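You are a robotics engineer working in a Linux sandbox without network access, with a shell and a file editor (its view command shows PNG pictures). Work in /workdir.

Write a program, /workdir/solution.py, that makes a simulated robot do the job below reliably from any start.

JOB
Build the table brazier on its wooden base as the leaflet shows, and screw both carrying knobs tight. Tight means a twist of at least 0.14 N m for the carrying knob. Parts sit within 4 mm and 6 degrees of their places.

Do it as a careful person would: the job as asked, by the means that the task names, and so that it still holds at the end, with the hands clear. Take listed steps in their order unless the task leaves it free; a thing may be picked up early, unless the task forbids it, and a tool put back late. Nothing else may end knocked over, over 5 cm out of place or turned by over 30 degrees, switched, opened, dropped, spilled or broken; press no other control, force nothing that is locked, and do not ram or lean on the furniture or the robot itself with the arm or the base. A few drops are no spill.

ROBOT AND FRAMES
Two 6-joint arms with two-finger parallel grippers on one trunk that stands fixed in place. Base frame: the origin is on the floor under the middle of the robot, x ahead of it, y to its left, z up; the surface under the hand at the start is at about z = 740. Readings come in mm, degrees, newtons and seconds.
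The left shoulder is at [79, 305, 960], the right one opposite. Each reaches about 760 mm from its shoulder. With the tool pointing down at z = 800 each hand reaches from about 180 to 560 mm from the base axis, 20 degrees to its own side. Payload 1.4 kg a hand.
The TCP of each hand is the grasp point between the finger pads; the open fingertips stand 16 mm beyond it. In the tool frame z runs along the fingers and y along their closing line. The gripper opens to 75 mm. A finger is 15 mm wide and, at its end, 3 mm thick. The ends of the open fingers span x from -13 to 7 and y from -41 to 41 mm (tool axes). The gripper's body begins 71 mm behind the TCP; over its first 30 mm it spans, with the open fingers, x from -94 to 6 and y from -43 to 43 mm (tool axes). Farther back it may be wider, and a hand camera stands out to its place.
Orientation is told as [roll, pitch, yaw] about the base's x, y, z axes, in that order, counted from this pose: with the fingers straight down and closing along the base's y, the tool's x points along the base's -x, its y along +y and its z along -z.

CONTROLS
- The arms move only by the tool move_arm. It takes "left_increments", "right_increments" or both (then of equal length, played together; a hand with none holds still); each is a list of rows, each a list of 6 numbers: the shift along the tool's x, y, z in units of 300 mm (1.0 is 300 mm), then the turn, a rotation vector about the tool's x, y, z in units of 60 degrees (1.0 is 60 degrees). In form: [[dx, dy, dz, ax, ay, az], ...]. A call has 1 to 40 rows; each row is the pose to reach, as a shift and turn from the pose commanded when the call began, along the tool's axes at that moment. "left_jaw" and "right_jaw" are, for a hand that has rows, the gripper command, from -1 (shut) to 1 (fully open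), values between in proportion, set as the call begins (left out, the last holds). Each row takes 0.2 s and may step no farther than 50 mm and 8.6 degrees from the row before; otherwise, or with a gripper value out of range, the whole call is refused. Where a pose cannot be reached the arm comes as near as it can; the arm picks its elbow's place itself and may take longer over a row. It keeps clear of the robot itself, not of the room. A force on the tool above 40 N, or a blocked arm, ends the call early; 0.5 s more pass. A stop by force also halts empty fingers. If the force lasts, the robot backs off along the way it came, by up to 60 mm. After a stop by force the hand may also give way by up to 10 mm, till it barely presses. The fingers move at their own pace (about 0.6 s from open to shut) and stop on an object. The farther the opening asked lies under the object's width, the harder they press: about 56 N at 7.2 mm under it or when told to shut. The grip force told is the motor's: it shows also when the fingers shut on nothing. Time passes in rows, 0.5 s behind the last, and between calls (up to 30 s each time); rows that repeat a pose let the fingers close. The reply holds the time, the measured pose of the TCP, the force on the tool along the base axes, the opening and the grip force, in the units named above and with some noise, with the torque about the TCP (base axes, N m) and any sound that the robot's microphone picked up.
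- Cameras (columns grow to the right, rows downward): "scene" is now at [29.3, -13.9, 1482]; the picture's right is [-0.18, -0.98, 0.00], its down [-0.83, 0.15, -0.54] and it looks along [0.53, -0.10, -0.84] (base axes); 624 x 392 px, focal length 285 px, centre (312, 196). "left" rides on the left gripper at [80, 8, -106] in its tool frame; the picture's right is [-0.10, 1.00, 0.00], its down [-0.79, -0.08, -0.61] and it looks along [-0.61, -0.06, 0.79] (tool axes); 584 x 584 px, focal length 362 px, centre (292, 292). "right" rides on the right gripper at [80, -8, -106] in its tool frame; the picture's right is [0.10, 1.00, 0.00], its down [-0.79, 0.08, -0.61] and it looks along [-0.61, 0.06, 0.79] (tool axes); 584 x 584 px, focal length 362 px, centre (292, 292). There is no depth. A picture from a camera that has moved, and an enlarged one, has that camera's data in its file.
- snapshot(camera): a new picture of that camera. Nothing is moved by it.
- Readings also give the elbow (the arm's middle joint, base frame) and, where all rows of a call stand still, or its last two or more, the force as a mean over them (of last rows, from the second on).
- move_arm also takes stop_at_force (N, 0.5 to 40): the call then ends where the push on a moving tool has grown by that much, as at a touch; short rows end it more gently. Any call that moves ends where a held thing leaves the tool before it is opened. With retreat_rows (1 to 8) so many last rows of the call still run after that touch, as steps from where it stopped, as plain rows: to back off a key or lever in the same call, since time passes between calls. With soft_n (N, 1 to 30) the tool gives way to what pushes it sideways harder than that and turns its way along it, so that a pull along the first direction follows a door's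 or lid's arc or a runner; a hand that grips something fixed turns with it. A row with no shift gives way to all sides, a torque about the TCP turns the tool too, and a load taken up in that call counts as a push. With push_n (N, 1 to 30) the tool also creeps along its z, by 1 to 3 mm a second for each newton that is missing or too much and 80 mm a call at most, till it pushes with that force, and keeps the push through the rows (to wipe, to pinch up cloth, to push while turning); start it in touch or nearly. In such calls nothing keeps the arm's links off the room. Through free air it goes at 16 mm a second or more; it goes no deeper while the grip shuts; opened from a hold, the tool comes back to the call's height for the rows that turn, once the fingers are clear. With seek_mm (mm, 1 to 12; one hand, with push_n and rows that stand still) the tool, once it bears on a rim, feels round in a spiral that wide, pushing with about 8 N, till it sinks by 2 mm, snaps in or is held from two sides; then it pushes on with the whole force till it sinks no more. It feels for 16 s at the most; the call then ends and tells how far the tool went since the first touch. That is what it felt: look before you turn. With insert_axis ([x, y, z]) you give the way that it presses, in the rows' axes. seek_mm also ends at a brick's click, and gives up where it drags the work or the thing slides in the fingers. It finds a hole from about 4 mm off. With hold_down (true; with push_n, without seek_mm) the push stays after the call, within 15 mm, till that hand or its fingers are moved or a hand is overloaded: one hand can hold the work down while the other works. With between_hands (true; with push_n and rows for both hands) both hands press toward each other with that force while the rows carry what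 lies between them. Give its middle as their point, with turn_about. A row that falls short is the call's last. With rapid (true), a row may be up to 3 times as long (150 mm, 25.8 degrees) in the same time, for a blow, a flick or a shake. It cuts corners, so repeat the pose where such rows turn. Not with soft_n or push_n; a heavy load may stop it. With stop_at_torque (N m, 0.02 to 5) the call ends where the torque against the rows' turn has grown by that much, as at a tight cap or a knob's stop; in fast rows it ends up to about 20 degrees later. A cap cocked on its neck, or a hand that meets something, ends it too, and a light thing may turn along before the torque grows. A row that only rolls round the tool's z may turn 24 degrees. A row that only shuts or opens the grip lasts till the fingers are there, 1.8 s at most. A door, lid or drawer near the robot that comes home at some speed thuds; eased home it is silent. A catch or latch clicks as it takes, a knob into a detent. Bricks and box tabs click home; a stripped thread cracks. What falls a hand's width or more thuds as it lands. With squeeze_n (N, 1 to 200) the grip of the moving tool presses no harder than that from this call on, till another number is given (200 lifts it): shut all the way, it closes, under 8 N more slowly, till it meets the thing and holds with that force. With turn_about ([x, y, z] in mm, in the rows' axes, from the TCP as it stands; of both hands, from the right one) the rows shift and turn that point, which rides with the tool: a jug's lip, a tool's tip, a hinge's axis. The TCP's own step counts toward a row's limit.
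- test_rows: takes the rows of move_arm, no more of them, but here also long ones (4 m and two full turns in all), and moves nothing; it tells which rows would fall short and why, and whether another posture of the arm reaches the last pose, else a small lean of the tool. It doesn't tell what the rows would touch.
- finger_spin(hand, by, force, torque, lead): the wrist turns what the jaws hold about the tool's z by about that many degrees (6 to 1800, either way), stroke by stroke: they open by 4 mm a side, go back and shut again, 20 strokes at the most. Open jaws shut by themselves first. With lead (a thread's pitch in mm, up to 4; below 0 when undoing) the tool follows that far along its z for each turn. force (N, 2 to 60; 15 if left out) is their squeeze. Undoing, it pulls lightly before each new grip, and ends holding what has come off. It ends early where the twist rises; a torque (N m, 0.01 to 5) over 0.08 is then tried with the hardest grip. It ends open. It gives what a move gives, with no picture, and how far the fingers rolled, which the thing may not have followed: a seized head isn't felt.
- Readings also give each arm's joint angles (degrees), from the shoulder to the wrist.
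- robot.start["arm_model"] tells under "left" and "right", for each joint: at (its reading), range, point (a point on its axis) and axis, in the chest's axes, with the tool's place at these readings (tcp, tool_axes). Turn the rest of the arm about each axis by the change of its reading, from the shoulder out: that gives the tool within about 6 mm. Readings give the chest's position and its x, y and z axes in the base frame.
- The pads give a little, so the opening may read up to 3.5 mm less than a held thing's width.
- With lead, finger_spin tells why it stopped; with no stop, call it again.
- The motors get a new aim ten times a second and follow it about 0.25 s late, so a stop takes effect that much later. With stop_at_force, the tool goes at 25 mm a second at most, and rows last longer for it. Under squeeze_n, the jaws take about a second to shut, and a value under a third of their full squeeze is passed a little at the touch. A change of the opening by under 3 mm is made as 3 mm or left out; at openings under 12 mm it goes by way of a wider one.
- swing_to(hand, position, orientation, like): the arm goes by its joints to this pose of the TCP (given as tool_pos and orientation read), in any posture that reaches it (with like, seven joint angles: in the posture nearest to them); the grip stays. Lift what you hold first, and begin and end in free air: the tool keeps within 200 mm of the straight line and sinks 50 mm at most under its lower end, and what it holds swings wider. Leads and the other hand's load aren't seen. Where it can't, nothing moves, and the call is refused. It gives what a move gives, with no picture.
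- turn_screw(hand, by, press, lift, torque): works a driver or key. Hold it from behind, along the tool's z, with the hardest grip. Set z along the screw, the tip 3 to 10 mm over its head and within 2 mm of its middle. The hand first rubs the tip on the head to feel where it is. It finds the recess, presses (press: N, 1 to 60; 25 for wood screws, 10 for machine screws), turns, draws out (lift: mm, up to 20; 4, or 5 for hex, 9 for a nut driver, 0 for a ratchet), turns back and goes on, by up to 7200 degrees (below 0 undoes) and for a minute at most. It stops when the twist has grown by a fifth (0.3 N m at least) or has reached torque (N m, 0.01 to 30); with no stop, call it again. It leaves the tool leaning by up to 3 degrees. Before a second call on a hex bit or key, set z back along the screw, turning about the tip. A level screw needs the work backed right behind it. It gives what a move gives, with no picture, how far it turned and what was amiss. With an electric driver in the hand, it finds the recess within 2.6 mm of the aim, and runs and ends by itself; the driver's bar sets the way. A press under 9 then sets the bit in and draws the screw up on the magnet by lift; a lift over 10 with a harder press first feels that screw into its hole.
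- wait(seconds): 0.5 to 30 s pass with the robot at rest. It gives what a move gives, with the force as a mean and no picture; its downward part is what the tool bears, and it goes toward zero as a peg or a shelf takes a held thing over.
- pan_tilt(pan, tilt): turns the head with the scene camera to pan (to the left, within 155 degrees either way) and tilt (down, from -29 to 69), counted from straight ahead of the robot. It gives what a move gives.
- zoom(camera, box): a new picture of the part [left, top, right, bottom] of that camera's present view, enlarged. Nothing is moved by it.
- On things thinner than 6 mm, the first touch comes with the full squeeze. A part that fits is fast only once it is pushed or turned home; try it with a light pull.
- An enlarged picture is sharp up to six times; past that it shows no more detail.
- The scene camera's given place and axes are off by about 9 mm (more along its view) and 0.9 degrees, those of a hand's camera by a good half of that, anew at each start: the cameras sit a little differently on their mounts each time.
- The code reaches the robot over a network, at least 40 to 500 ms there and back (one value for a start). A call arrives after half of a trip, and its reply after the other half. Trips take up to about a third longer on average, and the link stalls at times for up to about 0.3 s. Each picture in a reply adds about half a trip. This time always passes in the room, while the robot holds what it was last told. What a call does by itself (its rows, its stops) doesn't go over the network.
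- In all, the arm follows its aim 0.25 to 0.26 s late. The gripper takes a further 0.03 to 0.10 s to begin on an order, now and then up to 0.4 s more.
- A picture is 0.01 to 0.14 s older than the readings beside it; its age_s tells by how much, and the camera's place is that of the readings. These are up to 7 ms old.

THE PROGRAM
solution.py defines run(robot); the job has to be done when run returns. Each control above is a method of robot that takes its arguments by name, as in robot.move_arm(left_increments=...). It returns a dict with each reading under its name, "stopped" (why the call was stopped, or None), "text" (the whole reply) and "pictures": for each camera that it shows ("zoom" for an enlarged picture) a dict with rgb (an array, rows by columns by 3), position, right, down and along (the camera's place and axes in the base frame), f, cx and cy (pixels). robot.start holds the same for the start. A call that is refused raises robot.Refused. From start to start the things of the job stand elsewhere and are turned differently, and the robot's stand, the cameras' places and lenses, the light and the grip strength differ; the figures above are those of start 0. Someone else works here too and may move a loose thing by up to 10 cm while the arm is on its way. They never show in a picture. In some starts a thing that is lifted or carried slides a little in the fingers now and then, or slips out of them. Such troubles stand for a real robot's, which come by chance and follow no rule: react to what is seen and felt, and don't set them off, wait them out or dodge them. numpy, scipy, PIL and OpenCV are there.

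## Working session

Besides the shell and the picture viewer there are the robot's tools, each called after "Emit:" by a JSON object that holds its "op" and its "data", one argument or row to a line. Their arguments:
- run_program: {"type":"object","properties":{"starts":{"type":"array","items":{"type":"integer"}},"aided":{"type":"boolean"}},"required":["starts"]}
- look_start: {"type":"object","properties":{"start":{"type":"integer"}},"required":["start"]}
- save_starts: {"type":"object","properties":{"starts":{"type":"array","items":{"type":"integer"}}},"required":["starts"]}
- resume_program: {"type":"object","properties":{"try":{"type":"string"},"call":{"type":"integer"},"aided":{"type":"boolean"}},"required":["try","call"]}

Start 0 reads:
time_s: 0.0
left_tool_pos: [305.8, 380.0, 960.1]
left_orientation: [0.1, 0.3, 0.1]
left_wrist_force: [0.0, 0.1, 0.2]
left_wrist_torque: [-0.01, -0.01, 0.01]
left_width: 74.9
left_grip_force: 0.1
left_joint angles: [-15.4, 6.6, 0.0, 102.1, 71.5, 90.2, -15.2]
left_elbow: [108.9, 313.2, 1222.0]
right_tool_pos: [341.0, -390.1, 962.8]
right_orientation: [0.2, -0.4, 0.5]
right_wrist_force: [-0.3, 0.0, 0.6]
right_wrist_torque: [0.0, -0.02, -0.01]
right_width: 74.9
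right_grip_force: 0.1
right_joint angles: [-15.6, 14.0, 0.0, 92.6, 73.0, 89.7, -16.1]
right_elbow: [140.8, -322.9, 1215.9]
chest position: [-0.0, 0.1, 960.1]
chest axes: [[1.0, -0.0002, 0.0], [0.0002, 1.0, 0.0], [0.0, 0.0, 1.0]]
head pan, tilt: [-10.4, 57.3]
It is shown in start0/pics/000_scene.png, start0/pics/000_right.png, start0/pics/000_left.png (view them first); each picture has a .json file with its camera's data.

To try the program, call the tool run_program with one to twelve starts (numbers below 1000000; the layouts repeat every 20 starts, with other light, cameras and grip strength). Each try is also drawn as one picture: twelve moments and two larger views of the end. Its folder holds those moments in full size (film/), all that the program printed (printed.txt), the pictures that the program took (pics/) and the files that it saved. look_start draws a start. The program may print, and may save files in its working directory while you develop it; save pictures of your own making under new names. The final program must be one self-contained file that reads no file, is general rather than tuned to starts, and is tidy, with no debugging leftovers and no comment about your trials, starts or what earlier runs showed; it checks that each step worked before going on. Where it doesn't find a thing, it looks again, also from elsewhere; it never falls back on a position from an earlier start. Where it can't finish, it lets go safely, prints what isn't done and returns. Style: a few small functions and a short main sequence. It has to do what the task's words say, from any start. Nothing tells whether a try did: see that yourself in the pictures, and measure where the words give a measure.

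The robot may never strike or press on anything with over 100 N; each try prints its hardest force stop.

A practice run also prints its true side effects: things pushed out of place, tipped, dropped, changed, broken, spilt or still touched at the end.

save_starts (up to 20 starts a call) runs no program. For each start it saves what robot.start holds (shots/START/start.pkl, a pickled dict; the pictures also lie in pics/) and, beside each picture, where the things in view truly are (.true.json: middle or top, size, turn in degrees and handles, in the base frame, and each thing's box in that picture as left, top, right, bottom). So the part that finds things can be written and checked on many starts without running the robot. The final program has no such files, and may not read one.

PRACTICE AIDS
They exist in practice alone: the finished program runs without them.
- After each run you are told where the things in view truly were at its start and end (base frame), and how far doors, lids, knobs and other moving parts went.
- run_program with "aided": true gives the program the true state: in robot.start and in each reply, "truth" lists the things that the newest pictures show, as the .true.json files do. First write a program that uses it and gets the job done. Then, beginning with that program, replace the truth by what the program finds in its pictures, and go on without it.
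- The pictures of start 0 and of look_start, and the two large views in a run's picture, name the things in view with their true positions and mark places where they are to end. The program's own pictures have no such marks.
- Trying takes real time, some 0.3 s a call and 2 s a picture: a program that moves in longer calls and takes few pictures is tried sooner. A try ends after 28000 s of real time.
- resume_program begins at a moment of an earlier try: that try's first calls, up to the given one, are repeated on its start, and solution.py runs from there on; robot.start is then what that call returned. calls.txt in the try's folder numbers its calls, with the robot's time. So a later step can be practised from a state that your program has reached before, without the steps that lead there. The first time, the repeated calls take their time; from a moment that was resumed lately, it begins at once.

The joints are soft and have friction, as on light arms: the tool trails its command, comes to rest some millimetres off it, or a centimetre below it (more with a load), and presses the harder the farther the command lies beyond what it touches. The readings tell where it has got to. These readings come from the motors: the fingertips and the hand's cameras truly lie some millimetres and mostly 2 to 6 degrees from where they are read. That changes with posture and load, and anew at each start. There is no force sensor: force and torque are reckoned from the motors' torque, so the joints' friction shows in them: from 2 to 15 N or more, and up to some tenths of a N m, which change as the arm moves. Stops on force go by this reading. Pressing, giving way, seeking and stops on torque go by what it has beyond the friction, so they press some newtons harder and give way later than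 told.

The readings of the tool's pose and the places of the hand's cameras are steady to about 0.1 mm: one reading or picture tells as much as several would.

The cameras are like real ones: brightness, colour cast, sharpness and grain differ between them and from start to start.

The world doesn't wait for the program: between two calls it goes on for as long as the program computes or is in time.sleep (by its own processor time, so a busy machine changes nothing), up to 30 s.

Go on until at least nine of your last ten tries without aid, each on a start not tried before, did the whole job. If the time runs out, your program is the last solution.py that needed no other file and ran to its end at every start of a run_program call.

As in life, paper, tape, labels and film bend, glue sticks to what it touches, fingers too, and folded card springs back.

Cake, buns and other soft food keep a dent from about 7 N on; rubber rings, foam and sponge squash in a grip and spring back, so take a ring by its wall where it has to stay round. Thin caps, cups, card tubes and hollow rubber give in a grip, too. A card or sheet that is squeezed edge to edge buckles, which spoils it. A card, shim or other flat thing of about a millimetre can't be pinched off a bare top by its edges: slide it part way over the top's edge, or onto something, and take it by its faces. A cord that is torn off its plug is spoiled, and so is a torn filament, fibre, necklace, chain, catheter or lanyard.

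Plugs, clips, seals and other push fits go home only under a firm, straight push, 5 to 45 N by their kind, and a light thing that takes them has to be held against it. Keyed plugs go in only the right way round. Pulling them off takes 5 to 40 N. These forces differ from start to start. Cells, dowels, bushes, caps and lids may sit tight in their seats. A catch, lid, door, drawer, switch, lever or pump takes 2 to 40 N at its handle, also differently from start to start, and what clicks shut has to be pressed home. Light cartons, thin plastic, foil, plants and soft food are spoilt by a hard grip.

```bash
cd /workdir; ls -laR . | head -50; cat start0/pics/*.json; nproc; free -g; python3 -c "import cv2, scipy, numpy; print(cv2.__version__, scipy.__version__, numpy.__version__)"; pip list 2>/dev/null
```

```text
.:
total 16
drwxr-xr-x  4 agent agent 4096 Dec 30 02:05 .
drwxr-xr-x 22 root  root  4096 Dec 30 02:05 ..
drwxr-xr-x  2 agent agent 4096 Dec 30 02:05 pics
drwxr-xr-x  3 agent agent 4096 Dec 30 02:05 start0

./pics:
total 8
drwxr-xr-x 2 agent agent 4096 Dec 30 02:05 .
drwxr-xr-x 4 agent agent 4096 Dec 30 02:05 ..

./start0:
total 12
drwxr-xr-x 3 agent agent 4096 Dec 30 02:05 .
drwxr-xr-x 4 agent agent 4096 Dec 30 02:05 ..
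drwxr-xr-x 2 agent agent 4096 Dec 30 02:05 pics

./start0/pics:
total 1224
drwxr-xr-x 2 agent agent   4096 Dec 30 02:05 .
drwxr-xr-x 3 agent agent   4096 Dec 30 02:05 ..
-rw-r--r-- 1 agent agent    196 Jan  1  1970 000_left.json
-rw-r--r-- 1 agent agent 444179 Jan  1  1970 000_left.png
-rw-r--r-- 1 agent agent    197 Jan  1  1970 000_right.json
-rw-r--r-- 1 agent agent 377151 Jan  1  1970 000_right.png
-rw-r--r-- 1 agent agent    192 Jan  1  1970 000_scene.json
-rw-r--r-- 1 agent agent 402525 Jan  1  1970 000_scene.png
{"position": [226.6, 387.5, 1066.6], "right": [0.0948, 0.9955, 0.001], "down": [0.7911, -0.0759, 0.6069], "along": [0.6042, -0.0567, -0.7948], "f": 362.5, "cx": 292.0, "cy": 292.0, "age_s": 0.043}{"position": [260.8, -399.3, 1069.1], "right": [-0.1058, 0.9944, 0.0032], "down": [0.7829, 0.0812, 0.6168], "along": [0.6131, 0.0678, -0.7871], "f": 362.5, "cx": 292.0, "cy": 292.0, "age_s": 0.032}{"position": [29.3, -13.9, 1482.0], "right": [-0.181, -0.9835, 0.0], "down": [-0.8278, 0.1523, -0.54], "along": [0.531, -0.0977, -0.8417], "f": 285.2, "cx": 312.0, "cy": 196.0, "age_s": 0.037}2
               total        used        free      shared  buff/cache   available
Mem:               3           0           3           0           0           3
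Swap:              0           0           0
4.12.0 1.16.1 2.3.5
```

View /workdir/start0/pics/000_scene.png

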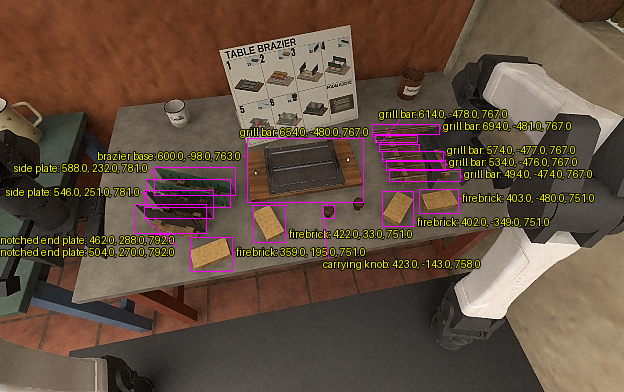

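View /workdir/start0/pics/000_right.png

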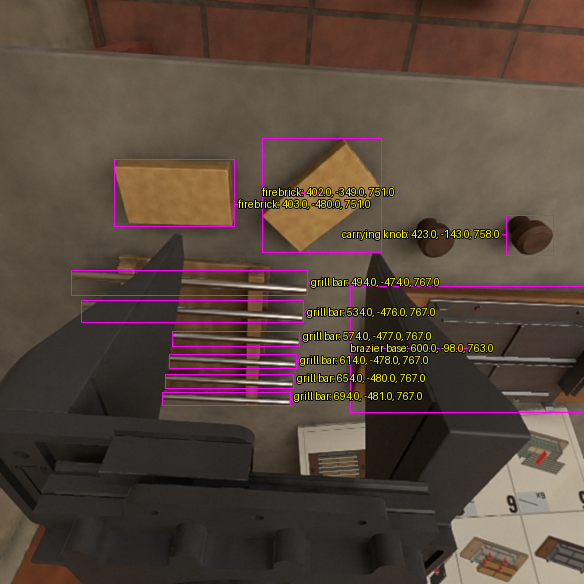

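View /workdir/start0/pics/000_left.png

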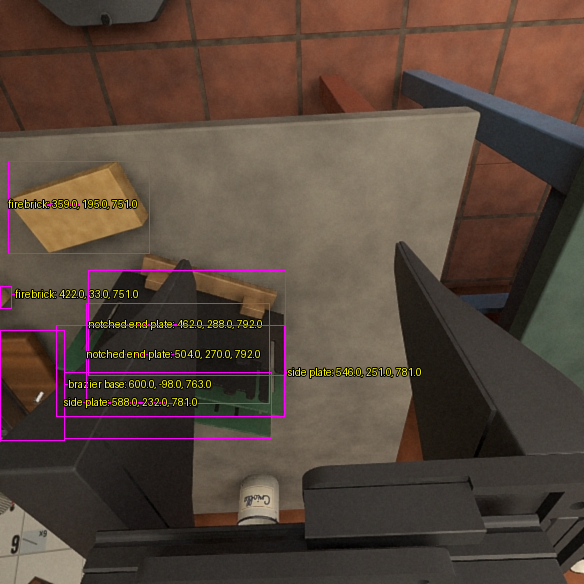

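Emit:
{"op": "save_starts", "data": {
  "starts": [0,1,2,3,4,5,6,7,8,9,10,11,12,13,14,15,16,17,18,19]
}}

```text
shots/0: start.pkl, pics/000_scene.true.json, pics/000_right.true.json, pics/000_left.true.json
shots/1: start.pkl, pics/000_scene.true.json, pics/000_right.true.json, pics/000_left.true.json
shots/2: start.pkl, pics/000_scene.true.json, pics/000_right.true.json, pics/000_left.true.json
shots/3: start.pkl, pics/000_scene.true.json, pics/000_right.true.json, pics/000_left.true.json
shots/4: start.pkl, pics/000_scene.true.json, pics/000_right.true.json, pics/000_left.true.json
shots/5: start.pkl, pics/000_scene.true.json, pics/000_right.true.json, pics/000_left.true.json
shots/6: start.pkl, pics/000_scene.true.json, pics/000_right.true.json, pics/000_left.true.json
shots/7: start.pkl, pics/000_scene.true.json, pics/000_right.true.json, pics/000_left.true.json
shots/8: start.pkl, pics/000_scene.true.json, pics/000_right.true.json, pics/000_left.true.json
shots/9: start.pkl, pics/000_scene.true.json, pics/000_right.true.json, pics/000_left.true.json
shots/10: start.pkl, pics/000_scene.true.json, pics/000_right.true.json, pics/000_left.true.json
shots/11: start.pkl, pics/000_scene.true.json, pics/000_right.true.json, pics/000_left.true.json
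shots/12: start.pkl, pics/000_scene.true.json, pics/000_right.true.json, pics/000_left.true.json
shots/13: start.pkl, pics/000_scene.true.json, pics/000_right.true.json, pics/000_left.true.json
shots/14: start.pkl, pics/000_scene.true.json, pics/000_right.true.json, pics/000_left.true.json
shots/15: start.pkl, pics/000_scene.true.json, pics/000_right.true.json, pics/000_left.true.json
shots/16: start.pkl, pics/000_scene.true.json, pics/000_right.true.json, pics/000_left.true.json
shots/17: start.pkl, pics/000_scene.true.json, pics/000_right.true.json, pics/000_left.true.json
shots/18: start.pkl, pics/000_scene.true.json, pics/000_right.true.json, pics/000_left.true.json
shots/19: start.pkl, pics/000_scene.true.json, pics/000_right.true.json, pics/000_left.true.json
```

```bash
cd /workdir; ls; ls shots | head -30; ls -la shots/0 shots/0/* pics | head -40
```

```text
pics
shots
start0
0
1
10
11
12
13
14
15
16
17
18
19
2
3
4
5
6
7
8
9
-rw-r--r-- 1 agent agent 2784874 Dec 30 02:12 shots/0/start.pkl

pics:
total 8
drwxr-xr-x 2 agent agent 4096 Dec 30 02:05 .
drwxr-xr-x 5 agent agent 4096 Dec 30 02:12 ..

shots/0:
total 2732
drwxr-xr-x  3 agent agent    4096 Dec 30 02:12 .
drwxr-xr-x 22 agent agent    4096 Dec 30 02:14 ..
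drwxr-xr-x  2 agent agent    4096 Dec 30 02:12 pics
-rw-r--r--  1 agent agent 2784874 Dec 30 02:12 start.pkl

shots/0/pics:
total 1264
drwxr-xr-x 2 agent agent   4096 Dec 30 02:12 .
drwxr-xr-x 3 agent agent   4096 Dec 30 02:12 ..
-rw-r--r-- 1 agent agent    196 Jan  1  1970 000_left.json
-rw-r--r-- 1 agent agent 466739 Jan  1  1970 000_left.png
-rw-r--r-- 1 agent agent   2486 Jan  1  1970 000_left.true.json
-rw-r--r-- 1 agent agent    197 Jan  1  1970 000_right.json
-rw-r--r-- 1 agent agent 385481 Jan  1  1970 000_right.png
-rw-r--r-- 1 agent agent   2583 Jan  1  1970 000_right.true.json
-rw-r--r-- 1 agent agent    192 Jan  1  1970 000_scene.json
-rw-r--r-- 1 agent agent 401928 Jan  1  1970 000_scene.png
-rw-r--r-- 1 agent agent   2759 Jan  1  1970 000_scene.true.json
```

```bash
cd /workdir; cat shots/0/pics/000_scene.true.json; echo; cat shots/0/pics/000_right.true.json; echo; python3 -c "
import pickle
s=pickle.load(open('shots/0/start.pkl','rb'))
for k,v in s.items():
    if k!='pictures': print(k,v)
print(s['pictures']['scene'].keys())
"
```

```text
{"time_s": 0.0, "things": [{"name": "brazier base", "centre": [600.0, -98.0, 763.0], "size": [350.0, 192.0, 46.0], "yaw": -90.0, "tilt": 0, "foot_top_z": [740.0, 786.0], "box": [247, 138, 363, 202]}, {"name": "firebrick", "centre": [359.0, 195.0, 751.0], "size": [97.0, 54.0, 22.0], "yaw": 103.0, "tilt": 0, "foot_top_z": [740.0, 762.0], "box": [190, 237, 232, 271]}, {"name": "firebrick", "centre": [422.0, 33.0, 751.0], "size": [97.0, 54.0, 22.0], "yaw": 20.0, "tilt": 0, "foot_top_z": [740.0, 762.0], "box": [253, 205, 285, 242]}, {"name": "firebrick", "centre": [402.0, -349.0, 751.0], "size": [97.0, 54.0, 22.0], "yaw": 135.0, "tilt": 0, "foot_top_z": [740.0, 762.0], "box": [382, 191, 413, 226]}, {"name": "firebrick", "centre":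 [403.0, -480.0, 751.0], "size": [97.0, 54.0, 22.0], "yaw": -89.0, "tilt": 0, "foot_top_z": [740.0, 762.0], "box": [419, 189, 458, 213]}, {"name": "notched end plate", "centre": [462.0, 288.0, 792.0], "size": [172.0, 3.0, 84.0], "yaw": -114.0, "tilt": 0, "foot_top_z": [750.0, 834.0], "box": [135, 204, 206, 233]}, {"name": "side plate", "centre": [546.0, 251.0, 781.0], "size": [240.0, 3.0, 62.0], "yaw": -114.0, "tilt": 0, "foot_top_z": [750.0, 812.0], "box": [146, 179, 230, 207]}, {"name": "notched end plate", "centre": [504.0, 270.0, 792.0], "size": [172.0, 3.0, 84.0], "yaw": -114.0, "tilt": 0, "foot_top_z": [750.0, 834.0], "box": [144, 190, 213, 218]}, {"name": "side plate", "centre": [588.0, 232.0, 781.0], "size": [240.0, 3.0, 62.0], "yaw": -114.0, "tilt": 0, "foot_top_z": [750.0, 812.0], "box": [154, 167, 235, 195]}, {"name": "grill bar", "centre": [494.0, -474.0, 767.0], "size": [240.0, 10.0, 10.0], "yaw": -92.0, "tilt": 9, "foot_top_z": [761.0, 773.0], "box": [389, 169, 460, 181]}, {"name": "grill bar", "centre": [534.0, -476.0, 767.0], "size": [240.0, 10.0, 10.0], "yaw": -92.0, "tilt": 9, "foot_top_z": [761.0, 773.0], "box": [386, 160, 445, 170]}, {"name": "grill bar", "centre": [574.0, -477.0, 767.0], "size": [240.0, 10.0, 10.0], "yaw": -92.0, "tilt": 9, "foot_top_z": [761.0, 773.0], "box": [382, 151, 443, 161]}, {"name": "grill bar", "centre": [614.0, -478.0, 767.0], "size": [240.0, 10.0, 10.0], "yaw": -92.0, "tilt": 9, "foot_top_z": [761.0, 773.0], "box": [379, 144, 419, 151]}, {"name": "grill bar", "centre": [654.0, -480.0, 767.0], "size": [240.0, 10.0, 10.0], "yaw": -92.0, "tilt": 9, "foot_top_z": [761.0, 773.0], "box": [375, 135, 417, 142]}, {"name": "grill bar", "centre": [694.0, -481.0, 767.0], "size": [240.0, 10.0, 10.0], "yaw": -92.0, "tilt": 9, "foot_top_z":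 [761.0, 773.0], "box": [372, 124, 439, 134]}, {"name": "carrying knob", "centre": [423.0, -143.0, 758.0], "size": [32.0, 32.0, 37.0], "yaw": -22.0, "tilt": 0, "foot_top_z": [740.0, 777.0], "box": [323, 205, 334, 218]}]}
{"time_s": 0.0, "things": [{"name": "brazier base", "centre": [600.0, -98.0, 763.0], "size": [350.0, 192.0, 46.0], "yaw": -90.0, "tilt": 0, "foot_top_z": [740.0, 786.0], "box": [350, 286, 584, 412]}, {"name": "firebrick", "centre": [359.0, 195.0, 751.0], "size": [97.0, 54.0, 22.0], "yaw": 103.0, "tilt": 0, "foot_top_z": [740.0, 762.0]}, {"name": "firebrick", "centre": [422.0, 33.0, 751.0], "size": [97.0, 54.0, 22.0], "yaw": 20.0, "tilt": 0, "foot_top_z": [740.0, 762.0]}, {"name": "firebrick", "centre": [402.0, -349.0, 751.0], "size": [97.0, 54.0, 22.0], "yaw": 135.0, "tilt": 0, "foot_top_z": [740.0, 762.0], "box": [262, 138, 381, 252]}, {"name": "firebrick", "centre": [403.0, -480.0, 751.0], "size": [97.0, 54.0, 22.0], "yaw": -89.0, "tilt": 0, "foot_top_z": [740.0, 762.0], "box": [114, 159, 234, 226]}, {"name": "notched end plate", "centre": [462.0, 288.0, 792.0], "size": [172.0, 3.0, 84.0], "yaw": -114.0, "tilt": 0, "foot_top_z": [750.0, 834.0]}, {"name": "side plate", "centre": [546.0, 251.0, 781.0], "size": [240.0, 3.0, 62.0], "yaw": -114.0, "tilt": 0, "foot_top_z": [750.0, 812.0]}, {"name": "notched end plate", "centre": [504.0, 270.0, 792.0], "size": [172.0, 3.0, 84.0], "yaw": -114.0, "tilt": 0, "foot_top_z": [750.0, 834.0]}, {"name": "side plate", "centre": [588.0, 232.0, 781.0], "size": [240.0, 3.0, 62.0], "yaw": -114.0, "tilt": 0, "foot_top_z": [750.0, 812.0]}, {"name": "grill bar", "centre": [494.0, -474.0, 767.0], "size": [240.0, 10.0, 10.0], "yaw": -92.0, "tilt": 9, "foot_top_z": [761.0, 773.0], "box": [71, 270, 307, 295]}, {"name": "grill bar",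 "centre": [534.0, -476.0, 767.0], "size": [240.0, 10.0, 10.0], "yaw": -92.0, "tilt": 9, "foot_top_z": [761.0, 773.0], "box": [81, 300, 303, 322]}, {"name": "grill bar", "centre": [574.0, -477.0, 767.0], "size": [240.0, 10.0, 10.0], "yaw": -92.0, "tilt": 9, "foot_top_z": [761.0, 773.0], "box": [172, 331, 299, 346]}, {"name": "grill bar", "centre": [614.0, -478.0, 767.0], "size": [240.0, 10.0, 10.0], "yaw": -92.0, "tilt": 9, "foot_top_z": [761.0, 773.0], "box": [169, 354, 296, 368]}, {"name": "grill bar", "centre": [654.0, -480.0, 767.0], "size": [240.0, 10.0, 10.0], "yaw": -92.0, "tilt": 9, "foot_top_z": [761.0, 773.0], "box": [165, 374, 293, 388]}, {"name": "grill bar", "centre": [694.0, -481.0, 767.0], "size": [240.0, 10.0, 10.0], "yaw": -92.0, "tilt": 9, "foot_top_z": [761.0, 773.0], "box": [162, 392, 290, 405]}, {"name": "carrying knob", "centre": [423.0, -143.0, 758.0], "size": [32.0, 32.0, 37.0], "yaw": -22.0, "tilt": 0, "foot_top_z": [740.0, 777.0], "box": [506, 215, 553, 255]}]}
stopped None
text time_s: 0.0
left_tool_pos: [305.8, 380.0, 960.1]
left_orientation: [0.1, 0.3, 0.1]
left_wrist_force: [0.0, 0.1, 0.2]
left_wrist_torque: [-0.01, -0.01, 0.01]
left_width: 74.9
left_grip_force: 0.1
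left_joint angles: [-15.4, 6.6, 0.0, 102.1, 71.5, 90.2, -15.2]
left_elbow: [108.9, 313.2, 1222.0]
right_tool_pos: [341.0, -390.1, 962.8]
right_orientation: [0.2, -0.4, 0.5]
right_wrist_force: [-0.3, 0.0, 0.6]
right_wrist_torque: [0.0, -0.02, -0.01]
right_width: 74.9
right_grip_force: 0.1
right_joint angles: [-15.6, 14.0, 0.0, 92.6, 73.0, 89.7, -16.1]
right_elbow: [140.8, -322.9, 1215.9]
chest position: [-0.0, 0.1, 960.1]
chest axes: [[1.0, -0.0002, 0.0], [0.0002, 1.0, 0.0], [0.0, 0.0, 1.0]]
head pan, tilt: [-10.4, 57.3]
time_s 0.0
left_tool_pos [305.8, 380.0, 960.1]
left_orientation [0.1, 0.3, 0.1]
left_wrist_force [0.0, 0.1, 0.2]
left_wrist_torque [-0.01, -0.01, 0.01]
left_width 74.9
left_grip_force 0.1
left_joint angles [-15.4, 6.6, 0.0, 102.1, 71.5, 90.2, -15.2]
left_elbow [108.9, 313.2, 1222.0]
right_tool_pos [341.0, -390.1, 962.8]
right_orientation [0.2, -0.4, 0.5]
right_wrist_force [-0.3, 0.0, 0.6]
right_wrist_torque [0.0, -0.02, -0.01]
right_width 74.9
right_grip_force 0.1
right_joint angles [-15.6, 14.0, 0.0, 92.6, 73.0, 89.7, -16.1]
right_elbow [140.8, -322.9, 1215.9]
chest position [-0.0, 0.1, 960.1]
chest axes [[1.0, -0.0002, 0.0], [0.0002, 1.0, 0.0], [0.0, 0.0, 1.0]]
head pan, tilt [-10.4, 57.3]
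arm_model {'left': {'at': [-15.38, 6.63, 0.0, 102.11, 71.54, 90.17, -15.23], 'range': [[-148.0, 173.0], [-88.0, 118.0], [0.0, 0.0], [2.0, 175.0], [-88.0, 88.0], [2.0, 178.0], [-118.0, 118.0]], 'point': [[60.0, 300.0, -40.9], [79.3, 305.3, 0.0], [79.3, 305.3, 0.0], [108.7, 313.4, 262.2], [351.0, 380.0, 240.4], [388.7, 390.4, 166.2], [350.4, 380.0, 131.1]], 'axis': [[0.0, 0.0, -1.0], [-0.2653, 0.9642, 0.0], [0.0, 0.0, 0.0], [-0.2653, 0.9642, 0.0], [-0.2653, 0.9642, 0.0], [0.9642, 0.2652, -0.0048], [0.0054, -0.0015, 1.0]], 'slides': [False, False, False, False, False, False, False], 'tcp': [305.7, 380.1, 0.3], 'tool_axes': [[-1.0, -0.0026, 0.0054], [-0.0026, 1.0, 0.0015], [-0.0054, 0.0015, -1.0]]}, 'right': {'at': [-15.6, 14.03, 0.0, 92.61, 73.03, 89.69, -16.06], 'range': [[-148.0, 173.0], [-88.0, 118.0], [0.0, 0.0], [2.0, 175.0], [-88.0, 88.0], [2.0, 178.0], [-118.0, 118.0]], 'point': [[60.0, -300.0, -40.9], [79.3, -305.4, 0.0], [79.3, -305.4, 0.0], [140.9, -322.6, 256.1], [383.6, -390.3, 243.4], [422.0, -401.0, 169.7], [384.2, -390.3, 134.1]], 'axis': [[0.0, 0.0, 1.0], [0.2689, 0.9632, 0.0], [0.0, 0.0, 0.0], [0.2689, 0.9632, 0.0], [0.2689, 0.9632, 0.0], [-0.9632, 0.2688, -0.0056], [0.0069, 0.0038, -1.0]], 'slides': [False, False, False, False, False, False, False], 'tcp': [341.1, -390.2, 2.8], 'tool_axes': [[-0.9999, -0.0081, -0.0069], [-0.0082, 1.0, 0.0037], [0.0069, 0.0038, -1.0]]}}
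dict_keys(['position', 'right', 'down', 'along', 'f', 'cx', 'cy', 'age_s', 'rgb'])
```

```bash
cd /workdir; mkdir -p tmp; python3 -c "
from PIL import Image
for g in range(2):
  W=Image.new('RGB',(624*3,392*4))
  for i in range(10):
    W.paste(Image.open(f'shots/{g*10+i}/pics/000_scene.png'),(624*(i%3),392*(i//3)))
  W.save(f'tmp/m{g}.png')
"
```

```text
(no output)
```

View /workdir/tmp/m0.png

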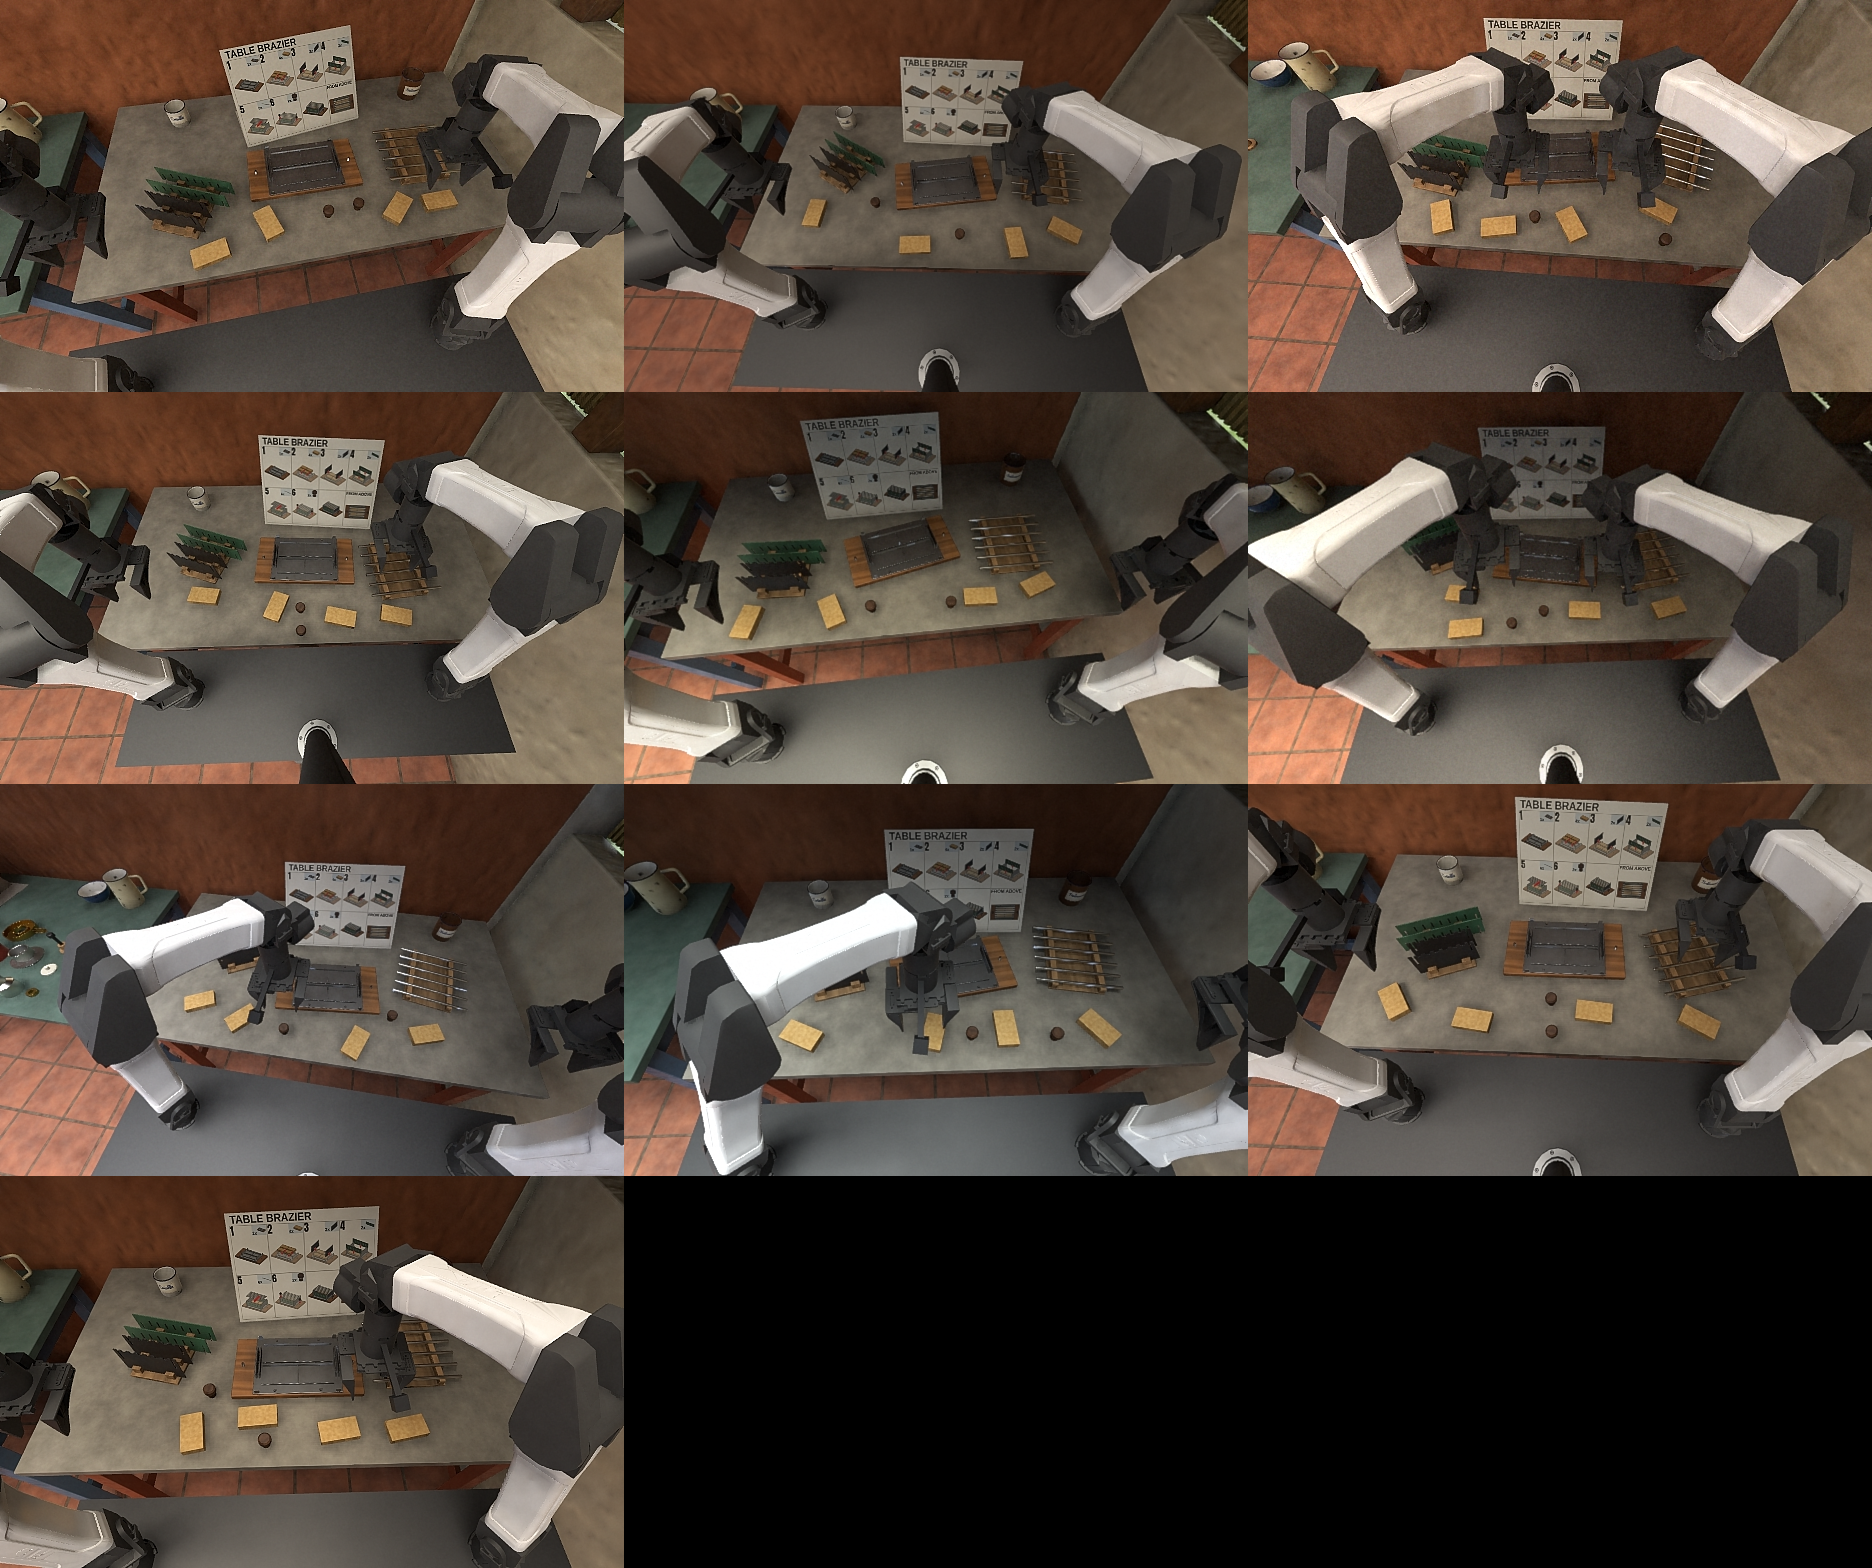

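```bash
cd /workdir; python3 - <<'E'
import json
for s in range(20):
    seen={}
    for c in ['scene','left','right']:
        for t in json.load(open(f'shots/{s}/pics/000_{c}.true.json'))['things']:
            seen[(t['name'],tuple(t['centre']))]=t
    print('---',s)
    by={}
    for (n,c),t in seen.items(): by.setdefault(n,[]).append((tuple(int(x) for x in c),int(t['yaw'])))
    for n in by: print('  ',n,set(tuple(t['size']) for k,t in seen.items() if k[0]==n),by[n])
E
cat > solution.py <<'E'
import numpy as np
from PIL import Image
def run(robot):
    for i,b in enumerate([[215,20,365,150],[220,45,290,105],[280,30,360,95],[228,90,300,145],[290,80,362,135],[240,130,370,210],[240,135,305,205],[305,130,370,200],[125,160,245,240],[365,115,465,190],[315,190,375,225]]):
        r=robot.zoom(camera='scene',box=b)
        p=r['pictures']['zoom']
        print(b,p['rgb'].shape,p['f'],p['cx'],p['cy'],r['time_s'])
    print(r['text'])
    print([k for k in r])
    print(dir(robot))
E
```

```text
--- 0
   brazier base {(350.0, 192.0, 46.0)} [((600, -98, 763), -90)]
   firebrick {(97.0, 54.0, 22.0)} [((359, 195, 751), 103), ((422, 33, 751), 20), ((402, -349, 751), 135), ((403, -480, 751), -89)]
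   notched end plate {(172.0, 3.0, 84.0)} [((462, 288, 792), -114), ((504, 270, 792), -114)]
   side plate {(240.0, 3.0, 62.0)} [((546, 251, 781), -114), ((588, 232, 781), -114)]
   grill bar {(240.0, 10.0, 10.0)} [((494, -474, 767), -92), ((534, -476, 767), -92), ((574, -477, 767), -92), ((614, -478, 767), -92), ((654, -480, 767), -92), ((694, -481, 767), -92)]
   carrying knob {(32.0, 32.0, 37.0)} [((423, -143, 758), -22)]
--- 1
   brazier base {(350.0, 192.0, 46.0)} [((509, -9, 763), -82)]
   firebrick {(97.0, 54.0, 22.0)} [((372, 427, 751), -2), ((268, 80, 751), -87), ((282, -238, 751), -174), ((326, -401, 751), 58)]
   notched end plate {(172.0, 3.0, 84.0)} [((511, 388, 792), -122), ((550, 364, 792), -122)]
   side plate {(240.0, 3.0, 62.0)} [((589, 340, 781), -122), ((628, 315, 781), -122)]
   grill bar {(240.0, 10.0, 10.0)} [((446, -364, 767), -96), ((486, -368, 767), -96), ((525, -373, 767), -96), ((565, -377, 767), -96), ((605, -382, 767), -96), ((645, -386, 767), -96)]
   carrying knob {(32.0, 32.0, 37.0)} [((411, 224, 758), -101)]
--- 2
   brazier base {(350.0, 192.0, 46.0)} [((563, 43, 763), -83)]
   firebrick {(97.0, 54.0, 22.0)} [((327, 355, 751), 21), ((309, 188, 751), -79), ((332, -13, 751), 30), ((398, -264, 751), 63)]
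   notched end plate {(172.0, 3.0, 84.0)} [((434, 404, 792), -100), ((479, 396, 792), -100)]
   side plate {(240.0, 3.0, 62.0)} [((524, 388, 781), -100), ((570, 380, 781), -100)]
   grill bar {(240.0, 10.0, 10.0)} [((504, -304, 767), -108), ((542, -317, 767), -108), ((580, -329, 767), -108), ((618, -341, 767), -108), ((657, -353, 767), -108), ((695, -365, 767), -108)]
   carrying knob {(32.0, 32.0, 37.0)} [((343, 90, 758), 175)]
--- 3
   brazier base {(350.0, 192.0, 46.0)} [((506, 21, 763), 87)]
   firebrick {(97.0, 54.0, 22.0)} [((370, 364, 751), 82), ((324, 119, 751), -21), ((281, -90, 751), -104), ((282, -271, 751), -104)]
   notched end plate {(172.0, 3.0, 84.0)} [((465, 397, 792), -110), ((508, 381, 792), -110)]
   side plate {(240.0, 3.0, 62.0)} [((551, 366, 781), -110), ((595, 351, 781), -110)]
   grill bar {(240.0, 10.0, 10.0)} [((361, -318, 767), -84), ((401, -314, 767), -84), ((441, -310, 767), -84), ((481, -305, 767), -84), ((520, -301, 767), -84), ((560, -297, 767), -84)]
   carrying knob {(32.0, 32.0, 37.0)} [((313, 39, 758), -179)]
--- 4
   brazier base {(350.0, 192.0, 46.0)} [((592, 24, 763), -76)]
   firebrick {(97.0, 54.0, 22.0)} [((376, 471, 751), 168), ((384, 236, 751), 22), ((388, -203, 751), -93), ((410, -386, 751), 110)]
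   notched end plate {(172.0, 3.0, 84.0)} [((474, 395, 792), -92), ((520, 393, 792), -92)]
   side plate {(240.0, 3.0, 62.0)} [((566, 391, 781), -92), ((612, 389, 781), -92)]
   grill bar {(240.0, 10.0, 10.0)} [((480, -335, 767), -90), ((520, -335, 767), -90), ((560, -335, 767), -90), ((600, -335, 767), -90), ((640, -335, 767), -90), ((680, -334, 767), -90)]
   carrying knob {(32.0, 32.0, 37.0)} [((374, -112, 758), 130)]
--- 5
   brazier base {(350.0, 192.0, 46.0)} [((548, 24, 763), -98)]
   firebrick {(97.0, 54.0, 22.0)} [((415, 299, 751), 83), ((299, 271, 751), -86), ((345, -89, 751), -94), ((346, -354, 751), -76)]
   notched end plate {(172.0, 3.0, 84.0)} [((546, 363, 792), -65), ((588, 383, 792), -65)]
   side plate {(240.0, 3.0, 62.0)} [((629, 402, 781), -65), ((671, 422, 781), -65)]
   grill bar {(240.0, 10.0, 10.0)} [((438, -331, 767), -80), ((478, -324, 767), -80), ((517, -317, 767), -80), ((556, -311, 767), -80), ((596, -304, 767), -80), ((635, -297, 767), -80)]
   carrying knob {(32.0, 32.0, 37.0)} [((306, 133, 758), -178)]
--- 6
   brazier base {(350.0, 192.0, 46.0)} [((513, 20, 763), 95)]
   firebrick {(97.0, 54.0, 22.0)} [((389, 443, 751), -64), ((350, 284, 751), -44), ((322, -87, 751), -24), ((382, -303, 751), 107)]
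   notched end plate {(172.0, 3.0, 84.0)} [((572, 343, 792), -62), ((612, 364, 792), -62)]
   side plate {(240.0, 3.0, 62.0)} [((694, 407, 781), -62)]
   grill bar {(240.0, 10.0, 10.0)} [((504, -322, 767), -101), ((543, -329, 767), -101), ((583, -337, 767), -101), ((622, -344, 767), -101), ((661, -352, 767), -101), ((700, -360, 767), -101)]
   carrying knob {(32.0, 32.0, 37.0)} [((329, 138, 758), 87), ((426, -198, 758), -4)]
--- 7
   brazier base {(350.0, 192.0, 46.0)} [((547, -76, 763), -80)]
   firebrick {(97.0, 54.0, 22.0)} [((348, 319, 751), 66), ((348, -20, 751), 166), ((353, -208, 751), -179), ((347, -453, 751), 36)]
   notched end plate {(172.0, 3.0, 84.0)} [((490, 245, 792), -76), ((535, 256, 792), -76)]
   side plate {(240.0, 3.0, 62.0)} [((579, 267, 781), -76), ((624, 278, 781), -76)]
   grill bar {(240.0, 10.0, 10.0)} [((477, -435, 767), -99), ((516, -441, 767), -99), ((556, -447, 767), -99), ((595, -454, 767), -99), ((635, -460, 767), -99), ((674, -466, 767), -99)]
   carrying knob {(32.0, 32.0, 37.0)} [((337, -117, 758), -58)]
--- 8
   brazier base {(350.0, 192.0, 46.0)} [((512, 0, 763), -90)]
   firebrick {(97.0, 54.0, 22.0)} [((322, 460, 751), -144), ((278, 237, 751), -97), ((293, -358, 751), -120), ((312, -83, 751), 84)]
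   notched end plate {(172.0, 3.0, 84.0)} [((443, 331, 792), -70), ((486, 347, 792), -70)]
   side plate {(240.0, 3.0, 62.0)} [((529, 363, 781), -70), ((572, 379, 781), -70)]
   grill bar {(240.0, 10.0, 10.0)} [((394, -389, 767), -75), ((433, -379, 767), -75), ((471, -368, 767), -75), ((510, -358, 767), -75), ((549, -348, 767), -75), ((587, -338, 767), -75)]
   carrying knob {(32.0, 32.0, 37.0)} [((249, 27, 758), 130)]
--- 9
   brazier base {(350.0, 192.0, 46.0)} [((525, 30, 763), -90)]
   firebrick {(97.0, 54.0, 22.0)} [((373, 131, 751), 94), ((335, 288, 751), -169), ((332, -70, 751), -81), ((333, -237, 751), -79)]
   notched end plate {(172.0, 3.0, 84.0)} [((516, 418, 792), -103), ((560, 407, 792), -103)]
   side plate {(240.0, 3.0, 62.0)} [((605, 397, 781), -103), ((650, 386, 781), -103)]
   grill bar {(240.0, 10.0, 10.0)} [((467, -288, 767), -88), ((507, -287, 767), -88), ((547, -286, 767), -88), ((587, -284, 767), -88), ((627, -283, 767), -88), ((667, -282, 767), -88)]
   carrying knob {(32.0, 32.0, 37.0)} [((447, 259, 758), -146)]
--- 10
   brazier base {(350.0, 192.0, 46.0)} [((496, 23, 763), -91)]
   firebrick {(97.0, 54.0, 22.0)} [((352, 273, 751), 49), ((254, -92, 751), 62), ((300, -254, 751), 87)]
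   notched end plate {(172.0, 3.0, 84.0)} [((500, 386, 792), -81), ((545, 393, 792), -81)]
   side plate {(240.0, 3.0, 62.0)} [((591, 399, 781), -81), ((636, 406, 781), -81)]
   grill bar {(240.0, 10.0, 10.0)} [((412, -326, 767), -85), ((452, -322, 767), -85), ((492, -319, 767), -85), ((531, -315, 767), -85), ((571, -312, 767), -85), ((611, -308, 767), -85)]
   carrying knob {(32.0, 32.0, 37.0)} [((355, -140, 758), 47), ((312, 139, 758), 109)]
--- 11
   brazier base {(350.0, 192.0, 46.0)} [((567, -61, 763), -84)]
   firebrick {(97.0, 54.0, 22.0)} [((339, 363, 751), 41), ((380, 21, 751), -34), ((315, -224, 751), -27), ((343, -376, 751), 29)]
   notched end plate {(172.0, 3.0, 84.0)} [((448, 288, 792), -93), ((494, 286, 792), -93)]
   side plate {(240.0, 3.0, 62.0)} [((540, 284, 781), -93), ((586, 282, 781), -93)]
   grill bar {(240.0, 10.0, 10.0)} [((497, -378, 767), -109), ((535, -391, 767), -109), ((572, -404, 767), -109), ((610, -417, 767), -109), ((648, -430, 767), -109), ((686, -444, 767), -109)]
   carrying knob {(32.0, 32.0, 37.0)} [((284, -57, 758), 71)]
--- 12
   brazier base {(350.0, 192.0, 46.0)} [((519, -24, 763), -91)]
   firebrick {(97.0, 54.0, 22.0)} [((335, 277, 751), 107), ((328, 116, 751), -120), ((315, -229, 751), 110), ((363, -403, 751), -51)]
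   notched end plate {(172.0, 3.0, 84.0)} [((475, 358, 792), -111), ((518, 342, 792), -111)]
   side plate {(240.0, 3.0, 62.0)} [((561, 326, 781), -111), ((604, 310, 781), -111)]
   grill bar {(240.0, 10.0, 10.0)} [((459, -368, 767), -83), ((499, -363, 767), -83), ((538, -358, 767), -83), ((578, -353, 767), -83), ((618, -348, 767), -83), ((658, -343, 767), -83)]
   carrying knob {(32.0, 32.0, 37.0)} [((349, -47, 758), 32)]
--- 13
   brazier base {(350.0, 192.0, 46.0)} [((540, 36, 763), -97)]
   firebrick {(97.0, 54.0, 22.0)} [((348, 450, 751), 139), ((336, 105, 751), -103), ((310, -198, 751), -6), ((300, -346, 751), -97)]
   notched end plate {(172.0, 3.0, 84.0)} [((506, 364, 792), -82), ((551, 370, 792), -82)]
   side plate {(240.0, 3.0, 62.0)} [((597, 377, 781), -82), ((642, 383, 781), -82)]
   grill bar {(240.0, 10.0, 10.0)} [((418, -300, 767), -103), ((457, -309, 767), -103), ((496, -318, 767), -103), ((535, -327, 767), -103), ((574, -336, 767), -103), ((613, -345, 767), -103)]
   carrying knob {(32.0, 32.0, 37.0)} [((334, 275, 758), 90)]
--- 14
   brazier base {(350.0, 192.0, 46.0)} [((534, -22, 763), -89)]
   firebrick {(97.0, 54.0, 22.0)} [((330, 383, 751), -94), ((349, -6, 751), -41), ((382, -163, 751), -101), ((318, -356, 751), -97)]
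   notched end plate {(172.0, 3.0, 84.0)} [((529, 288, 792), -69), ((572, 304, 792), -69)]
   side plate {(240.0, 3.0, 62.0)} [((615, 321, 781), -69), ((658, 338, 781), -69)]
   grill bar {(240.0, 10.0, 10.0)} [((431, -368, 767), -98), ((471, -373, 767), -98), ((510, -379, 767), -98), ((550, -384, 767), -98), ((589, -389, 767), -98), ((629, -394, 767), -98)]
   carrying knob {(32.0, 32.0, 37.0)} [((403, 367, 758), 130)]
--- 15
   brazier base {(350.0, 192.0, 46.0)} [((494, -34, 763), -94)]
   firebrick {(97.0, 54.0, 22.0)} [((290, 443, 751), 163), ((296, 266, 751), -23), ((308, -103, 751), -68), ((257, -304, 751), -155)]
   notched end plate {(172.0, 3.0, 84.0)} [((432, 246, 792), -67), ((475, 264, 792), -67)]
   side plate {(240.0, 3.0, 62.0)} [((517, 282, 781), -67), ((560, 299, 781), -67)]
   grill bar {(240.0, 10.0, 10.0)} [((394, -366, 767), -88), ((434, -364, 767), -88), ((473, -363, 767), -88), ((513, -361, 767), -88), ((553, -360, 767), -88), ((593, -358, 767), -88)]
   carrying knob {(32.0, 32.0, 37.0)} [((307, 30, 758), 42)]
--- 16
   brazier base {(350.0, 192.0, 46.0)} [((492, -30, 763), -92)]
   firebrick {(97.0, 54.0, 22.0)} [((335, 360, 751), -163), ((318, 191, 751), 54), ((313, -146, 751), -166), ((339, -405, 751), 43)]
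   notched end plate {(172.0, 3.0, 84.0)} [((478, 280, 792), -67), ((520, 298, 792), -67)]
   side plate {(240.0, 3.0, 62.0)} [((563, 315, 781), -67), ((605, 333, 781), -67)]
   grill bar {(240.0, 10.0, 10.0)} [((483, -360, 767), -105), ((522, -371, 767), -105), ((560, -381, 767), -105), ((599, -391, 767), -105), ((638, -402, 767), -105), ((676, -412, 767), -105)]
   carrying knob {(32.0, 32.0, 37.0)} [((327, 3, 758), -109)]
--- 17
   brazier base {(350.0, 192.0, 46.0)} [((552, -7, 763), -95)]
   firebrick {(97.0, 54.0, 22.0)} [((328, 394, 751), -55), ((381, 254, 751), -156), ((366, -113, 751), 165), ((304, -369, 751), 92)]
   notched end plate {(172.0, 3.0, 84.0)} [((529, 299, 792), -65), ((571, 319, 792), -65)]
   side plate {(240.0, 3.0, 62.0)} [((613, 338, 781), -65), ((655, 357, 781), -65)]
   grill bar {(240.0, 10.0, 10.0)} [((444, -339, 767), -96), ((484, -343, 767), -96), ((523, -347, 767), -96), ((563, -351, 767), -96), ((603, -355, 767), -96), ((643, -358, 767), -96)]
   carrying knob {(32.0, 32.0, 37.0)} [((325, 172, 758), -65)]
--- 18
   brazier base {(350.0, 192.0, 46.0)} [((515, -60, 763), -83)]
   firebrick {(97.0, 54.0, 22.0)} [((310, 305, 751), 77), ((318, 121, 751), 160), ((332, -50, 751), -113), ((315, -398, 751), 127)]
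   notched end plate {(172.0, 3.0, 84.0)} [((385, 301, 792), -90), ((431, 301, 792), -90)]
   side plate {(240.0, 3.0, 62.0)} [((477, 301, 781), -90), ((523, 302, 781), -90)]
   grill bar {(240.0, 10.0, 10.0)} [((417, -405, 767), -98), ((456, -411, 767), -98), ((496, -417, 767), -98), ((536, -423, 767), -98), ((575, -429, 767), -98), ((615, -435, 767), -98)]
   carrying knob {(32.0, 32.0, 37.0)} [((242, 217, 758), -79)]
--- 19
   brazier base {(350.0, 192.0, 46.0)} [((558, -77, 763), -85)]
   firebrick {(97.0, 54.0, 22.0)} [((450, 324, 751), -118), ((387, 172, 751), 160), ((370, -195, 751), 163), ((331, -407, 751), 38)]
   notched end plate {(172.0, 3.0, 84.0)} [((565, 239, 792), -64), ((606, 259, 792), -64)]
   side plate {(240.0, 3.0, 62.0)} [((648, 279, 781), -64), ((689, 299, 781), -64)]
   grill bar {(240.0, 10.0, 10.0)} [((429, -443, 767), -89), ((469, -443, 767), -89), ((509, -442, 767), -89), ((549, -441, 767), -89), ((589, -441, 767), -89), ((629, -440, 767), -89)]
   carrying knob {(32.0, 32.0, 37.0)} [((291, -66, 758), 43)]
```

Emit:
{"op": "run_program", "data": {
  "starts": [0],
  "aided": true
}}

```text
start 0: the program crashed; ended at 0 s after 1 calls; force stops 0; side effects: none; picture: runs/002_start0/film.png
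truly, at the start (base frame, mm): brazier base middle [600.0, -98.0, 763.0], turned -90.0 degrees; firebrick middle [359.0, 195.0, 751.0], turned 103.0 degrees; firebrick middle [422.0, 33.0, 751.0], turned 20.0 degrees; firebrick middle [402.0, -349.0, 751.0], turned 135.0 degrees; firebrick middle [403.0, -480.0, 751.0], turned -89.0 degrees; notched end plate middle [462.0, 288.0, 792.0], turned -114.0 degrees; side plate middle [546.0, 251.0, 781.0], turned -114.0 degrees; notched end plate middle [504.0, 270.0, 792.0], turned -114.0 degrees; side plate middle [588.0, 232.0, 781.0], turned -114.0 degrees; grill bar middle [494.0, -474.0, 767.0], turned -92.0 degrees; grill bar middle [534.0, -476.0, 767.0], turned -92.0 degrees; grill bar middle [574.0, -477.0, 767.0], turned -92.0 degrees; grill bar middle [614.0, -478.0, 767.0], turned -92.0 degrees; grill bar middle [654.0, -480.0, 767.0], turned -92.0 degrees; grill bar middle [694.0, -481.0, 767.0], turned -92.0 degrees; carrying knob middle [423.0, -143.0, 758.0], turned -22.0 degrees
truly, at the end (base frame, mm): brazier base middle [600.0, -98.0, 763.0], turned -90.0 degrees; firebrick middle [359.0, 195.0, 751.0], turned 103.0 degrees; firebrick middle [422.0, 33.0, 751.0], turned 20.0 degrees; firebrick middle [402.0, -349.0, 751.0], turned 135.0 degrees; firebrick middle [403.0, -480.0, 751.0], turned -89.0 degrees; notched end plate middle [462.0, 288.0, 792.0], turned -114.0 degrees; side plate middle [546.0, 251.0, 781.0], turned -114.0 degrees; notched end plate middle [504.0, 270.0, 792.0], turned -114.0 degrees; side plate middle [588.0, 232.0, 781.0], turned -114.0 degrees; grill bar middle [494.0, -474.0, 767.0], turned -92.0 degrees; grill bar middle [534.0, -476.0, 767.0], turned -92.0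 degrees; grill bar middle [574.0, -477.0, 767.0], turned -92.0 degrees; grill bar middle [614.0, -478.0, 767.0], turned -92.0 degrees; grill bar middle [654.0, -480.0, 767.0], turned -92.0 degrees; grill bar middle [694.0, -481.0, 767.0], turned -92.0 degrees; carrying knob middle [423.0, -143.0, 758.0], turned -22.0 degrees
Traceback (most recent call last):
  File "solution.py", line 7, in run
    print(b,p['rgb'].shape,p['f'],p['cx'],p['cy'],r['time_s'])
                                                  ~^^^^^^^^^^
KeyError: 'time_s'
```

```bash
cd /workdir; cat > solution.py <<'E'
import numpy as np
from PIL import Image
def run(robot):
    for i,b in enumerate([[215,20,365,150],[220,45,290,105],[280,30,360,95],[228,90,300,145],[290,80,362,135],[240,130,370,210],[240,135,305,205],[305,130,370,200],[125,160,245,240],[365,115,465,190],[315,190,375,225]]):
        r=robot.zoom(camera='scene',box=b)
        p=r['pictures']['zoom']
        print(b,p['rgb'].shape,p['f'],p['cx'],p['cy'])
    print(r['text'])
    print([k for k in r])
    r=robot.snapshot(camera='left')
    print(r['text'])
    print([k for k in r])
    r=robot.move_arm(left_increments=[[0,0,-0.1,0,0,0]])
    print(r['text'])
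    print([k for k in r], list(r['pictures']))
    r=robot.wait(seconds=0.5)
    print(r['text'])
    print([k for k in r], list(r['pictures']))
    r=robot.pan_tilt(pan=0,tilt=55)
    print(r['text'])
    print([k for k in r], list(r['pictures']))
    r=robot.test_rows(left_increments=[[-1,0,0,0,0,0],[-2,0,0,0,0,0]])
    print(r)
E
```

```text
(no output)
```

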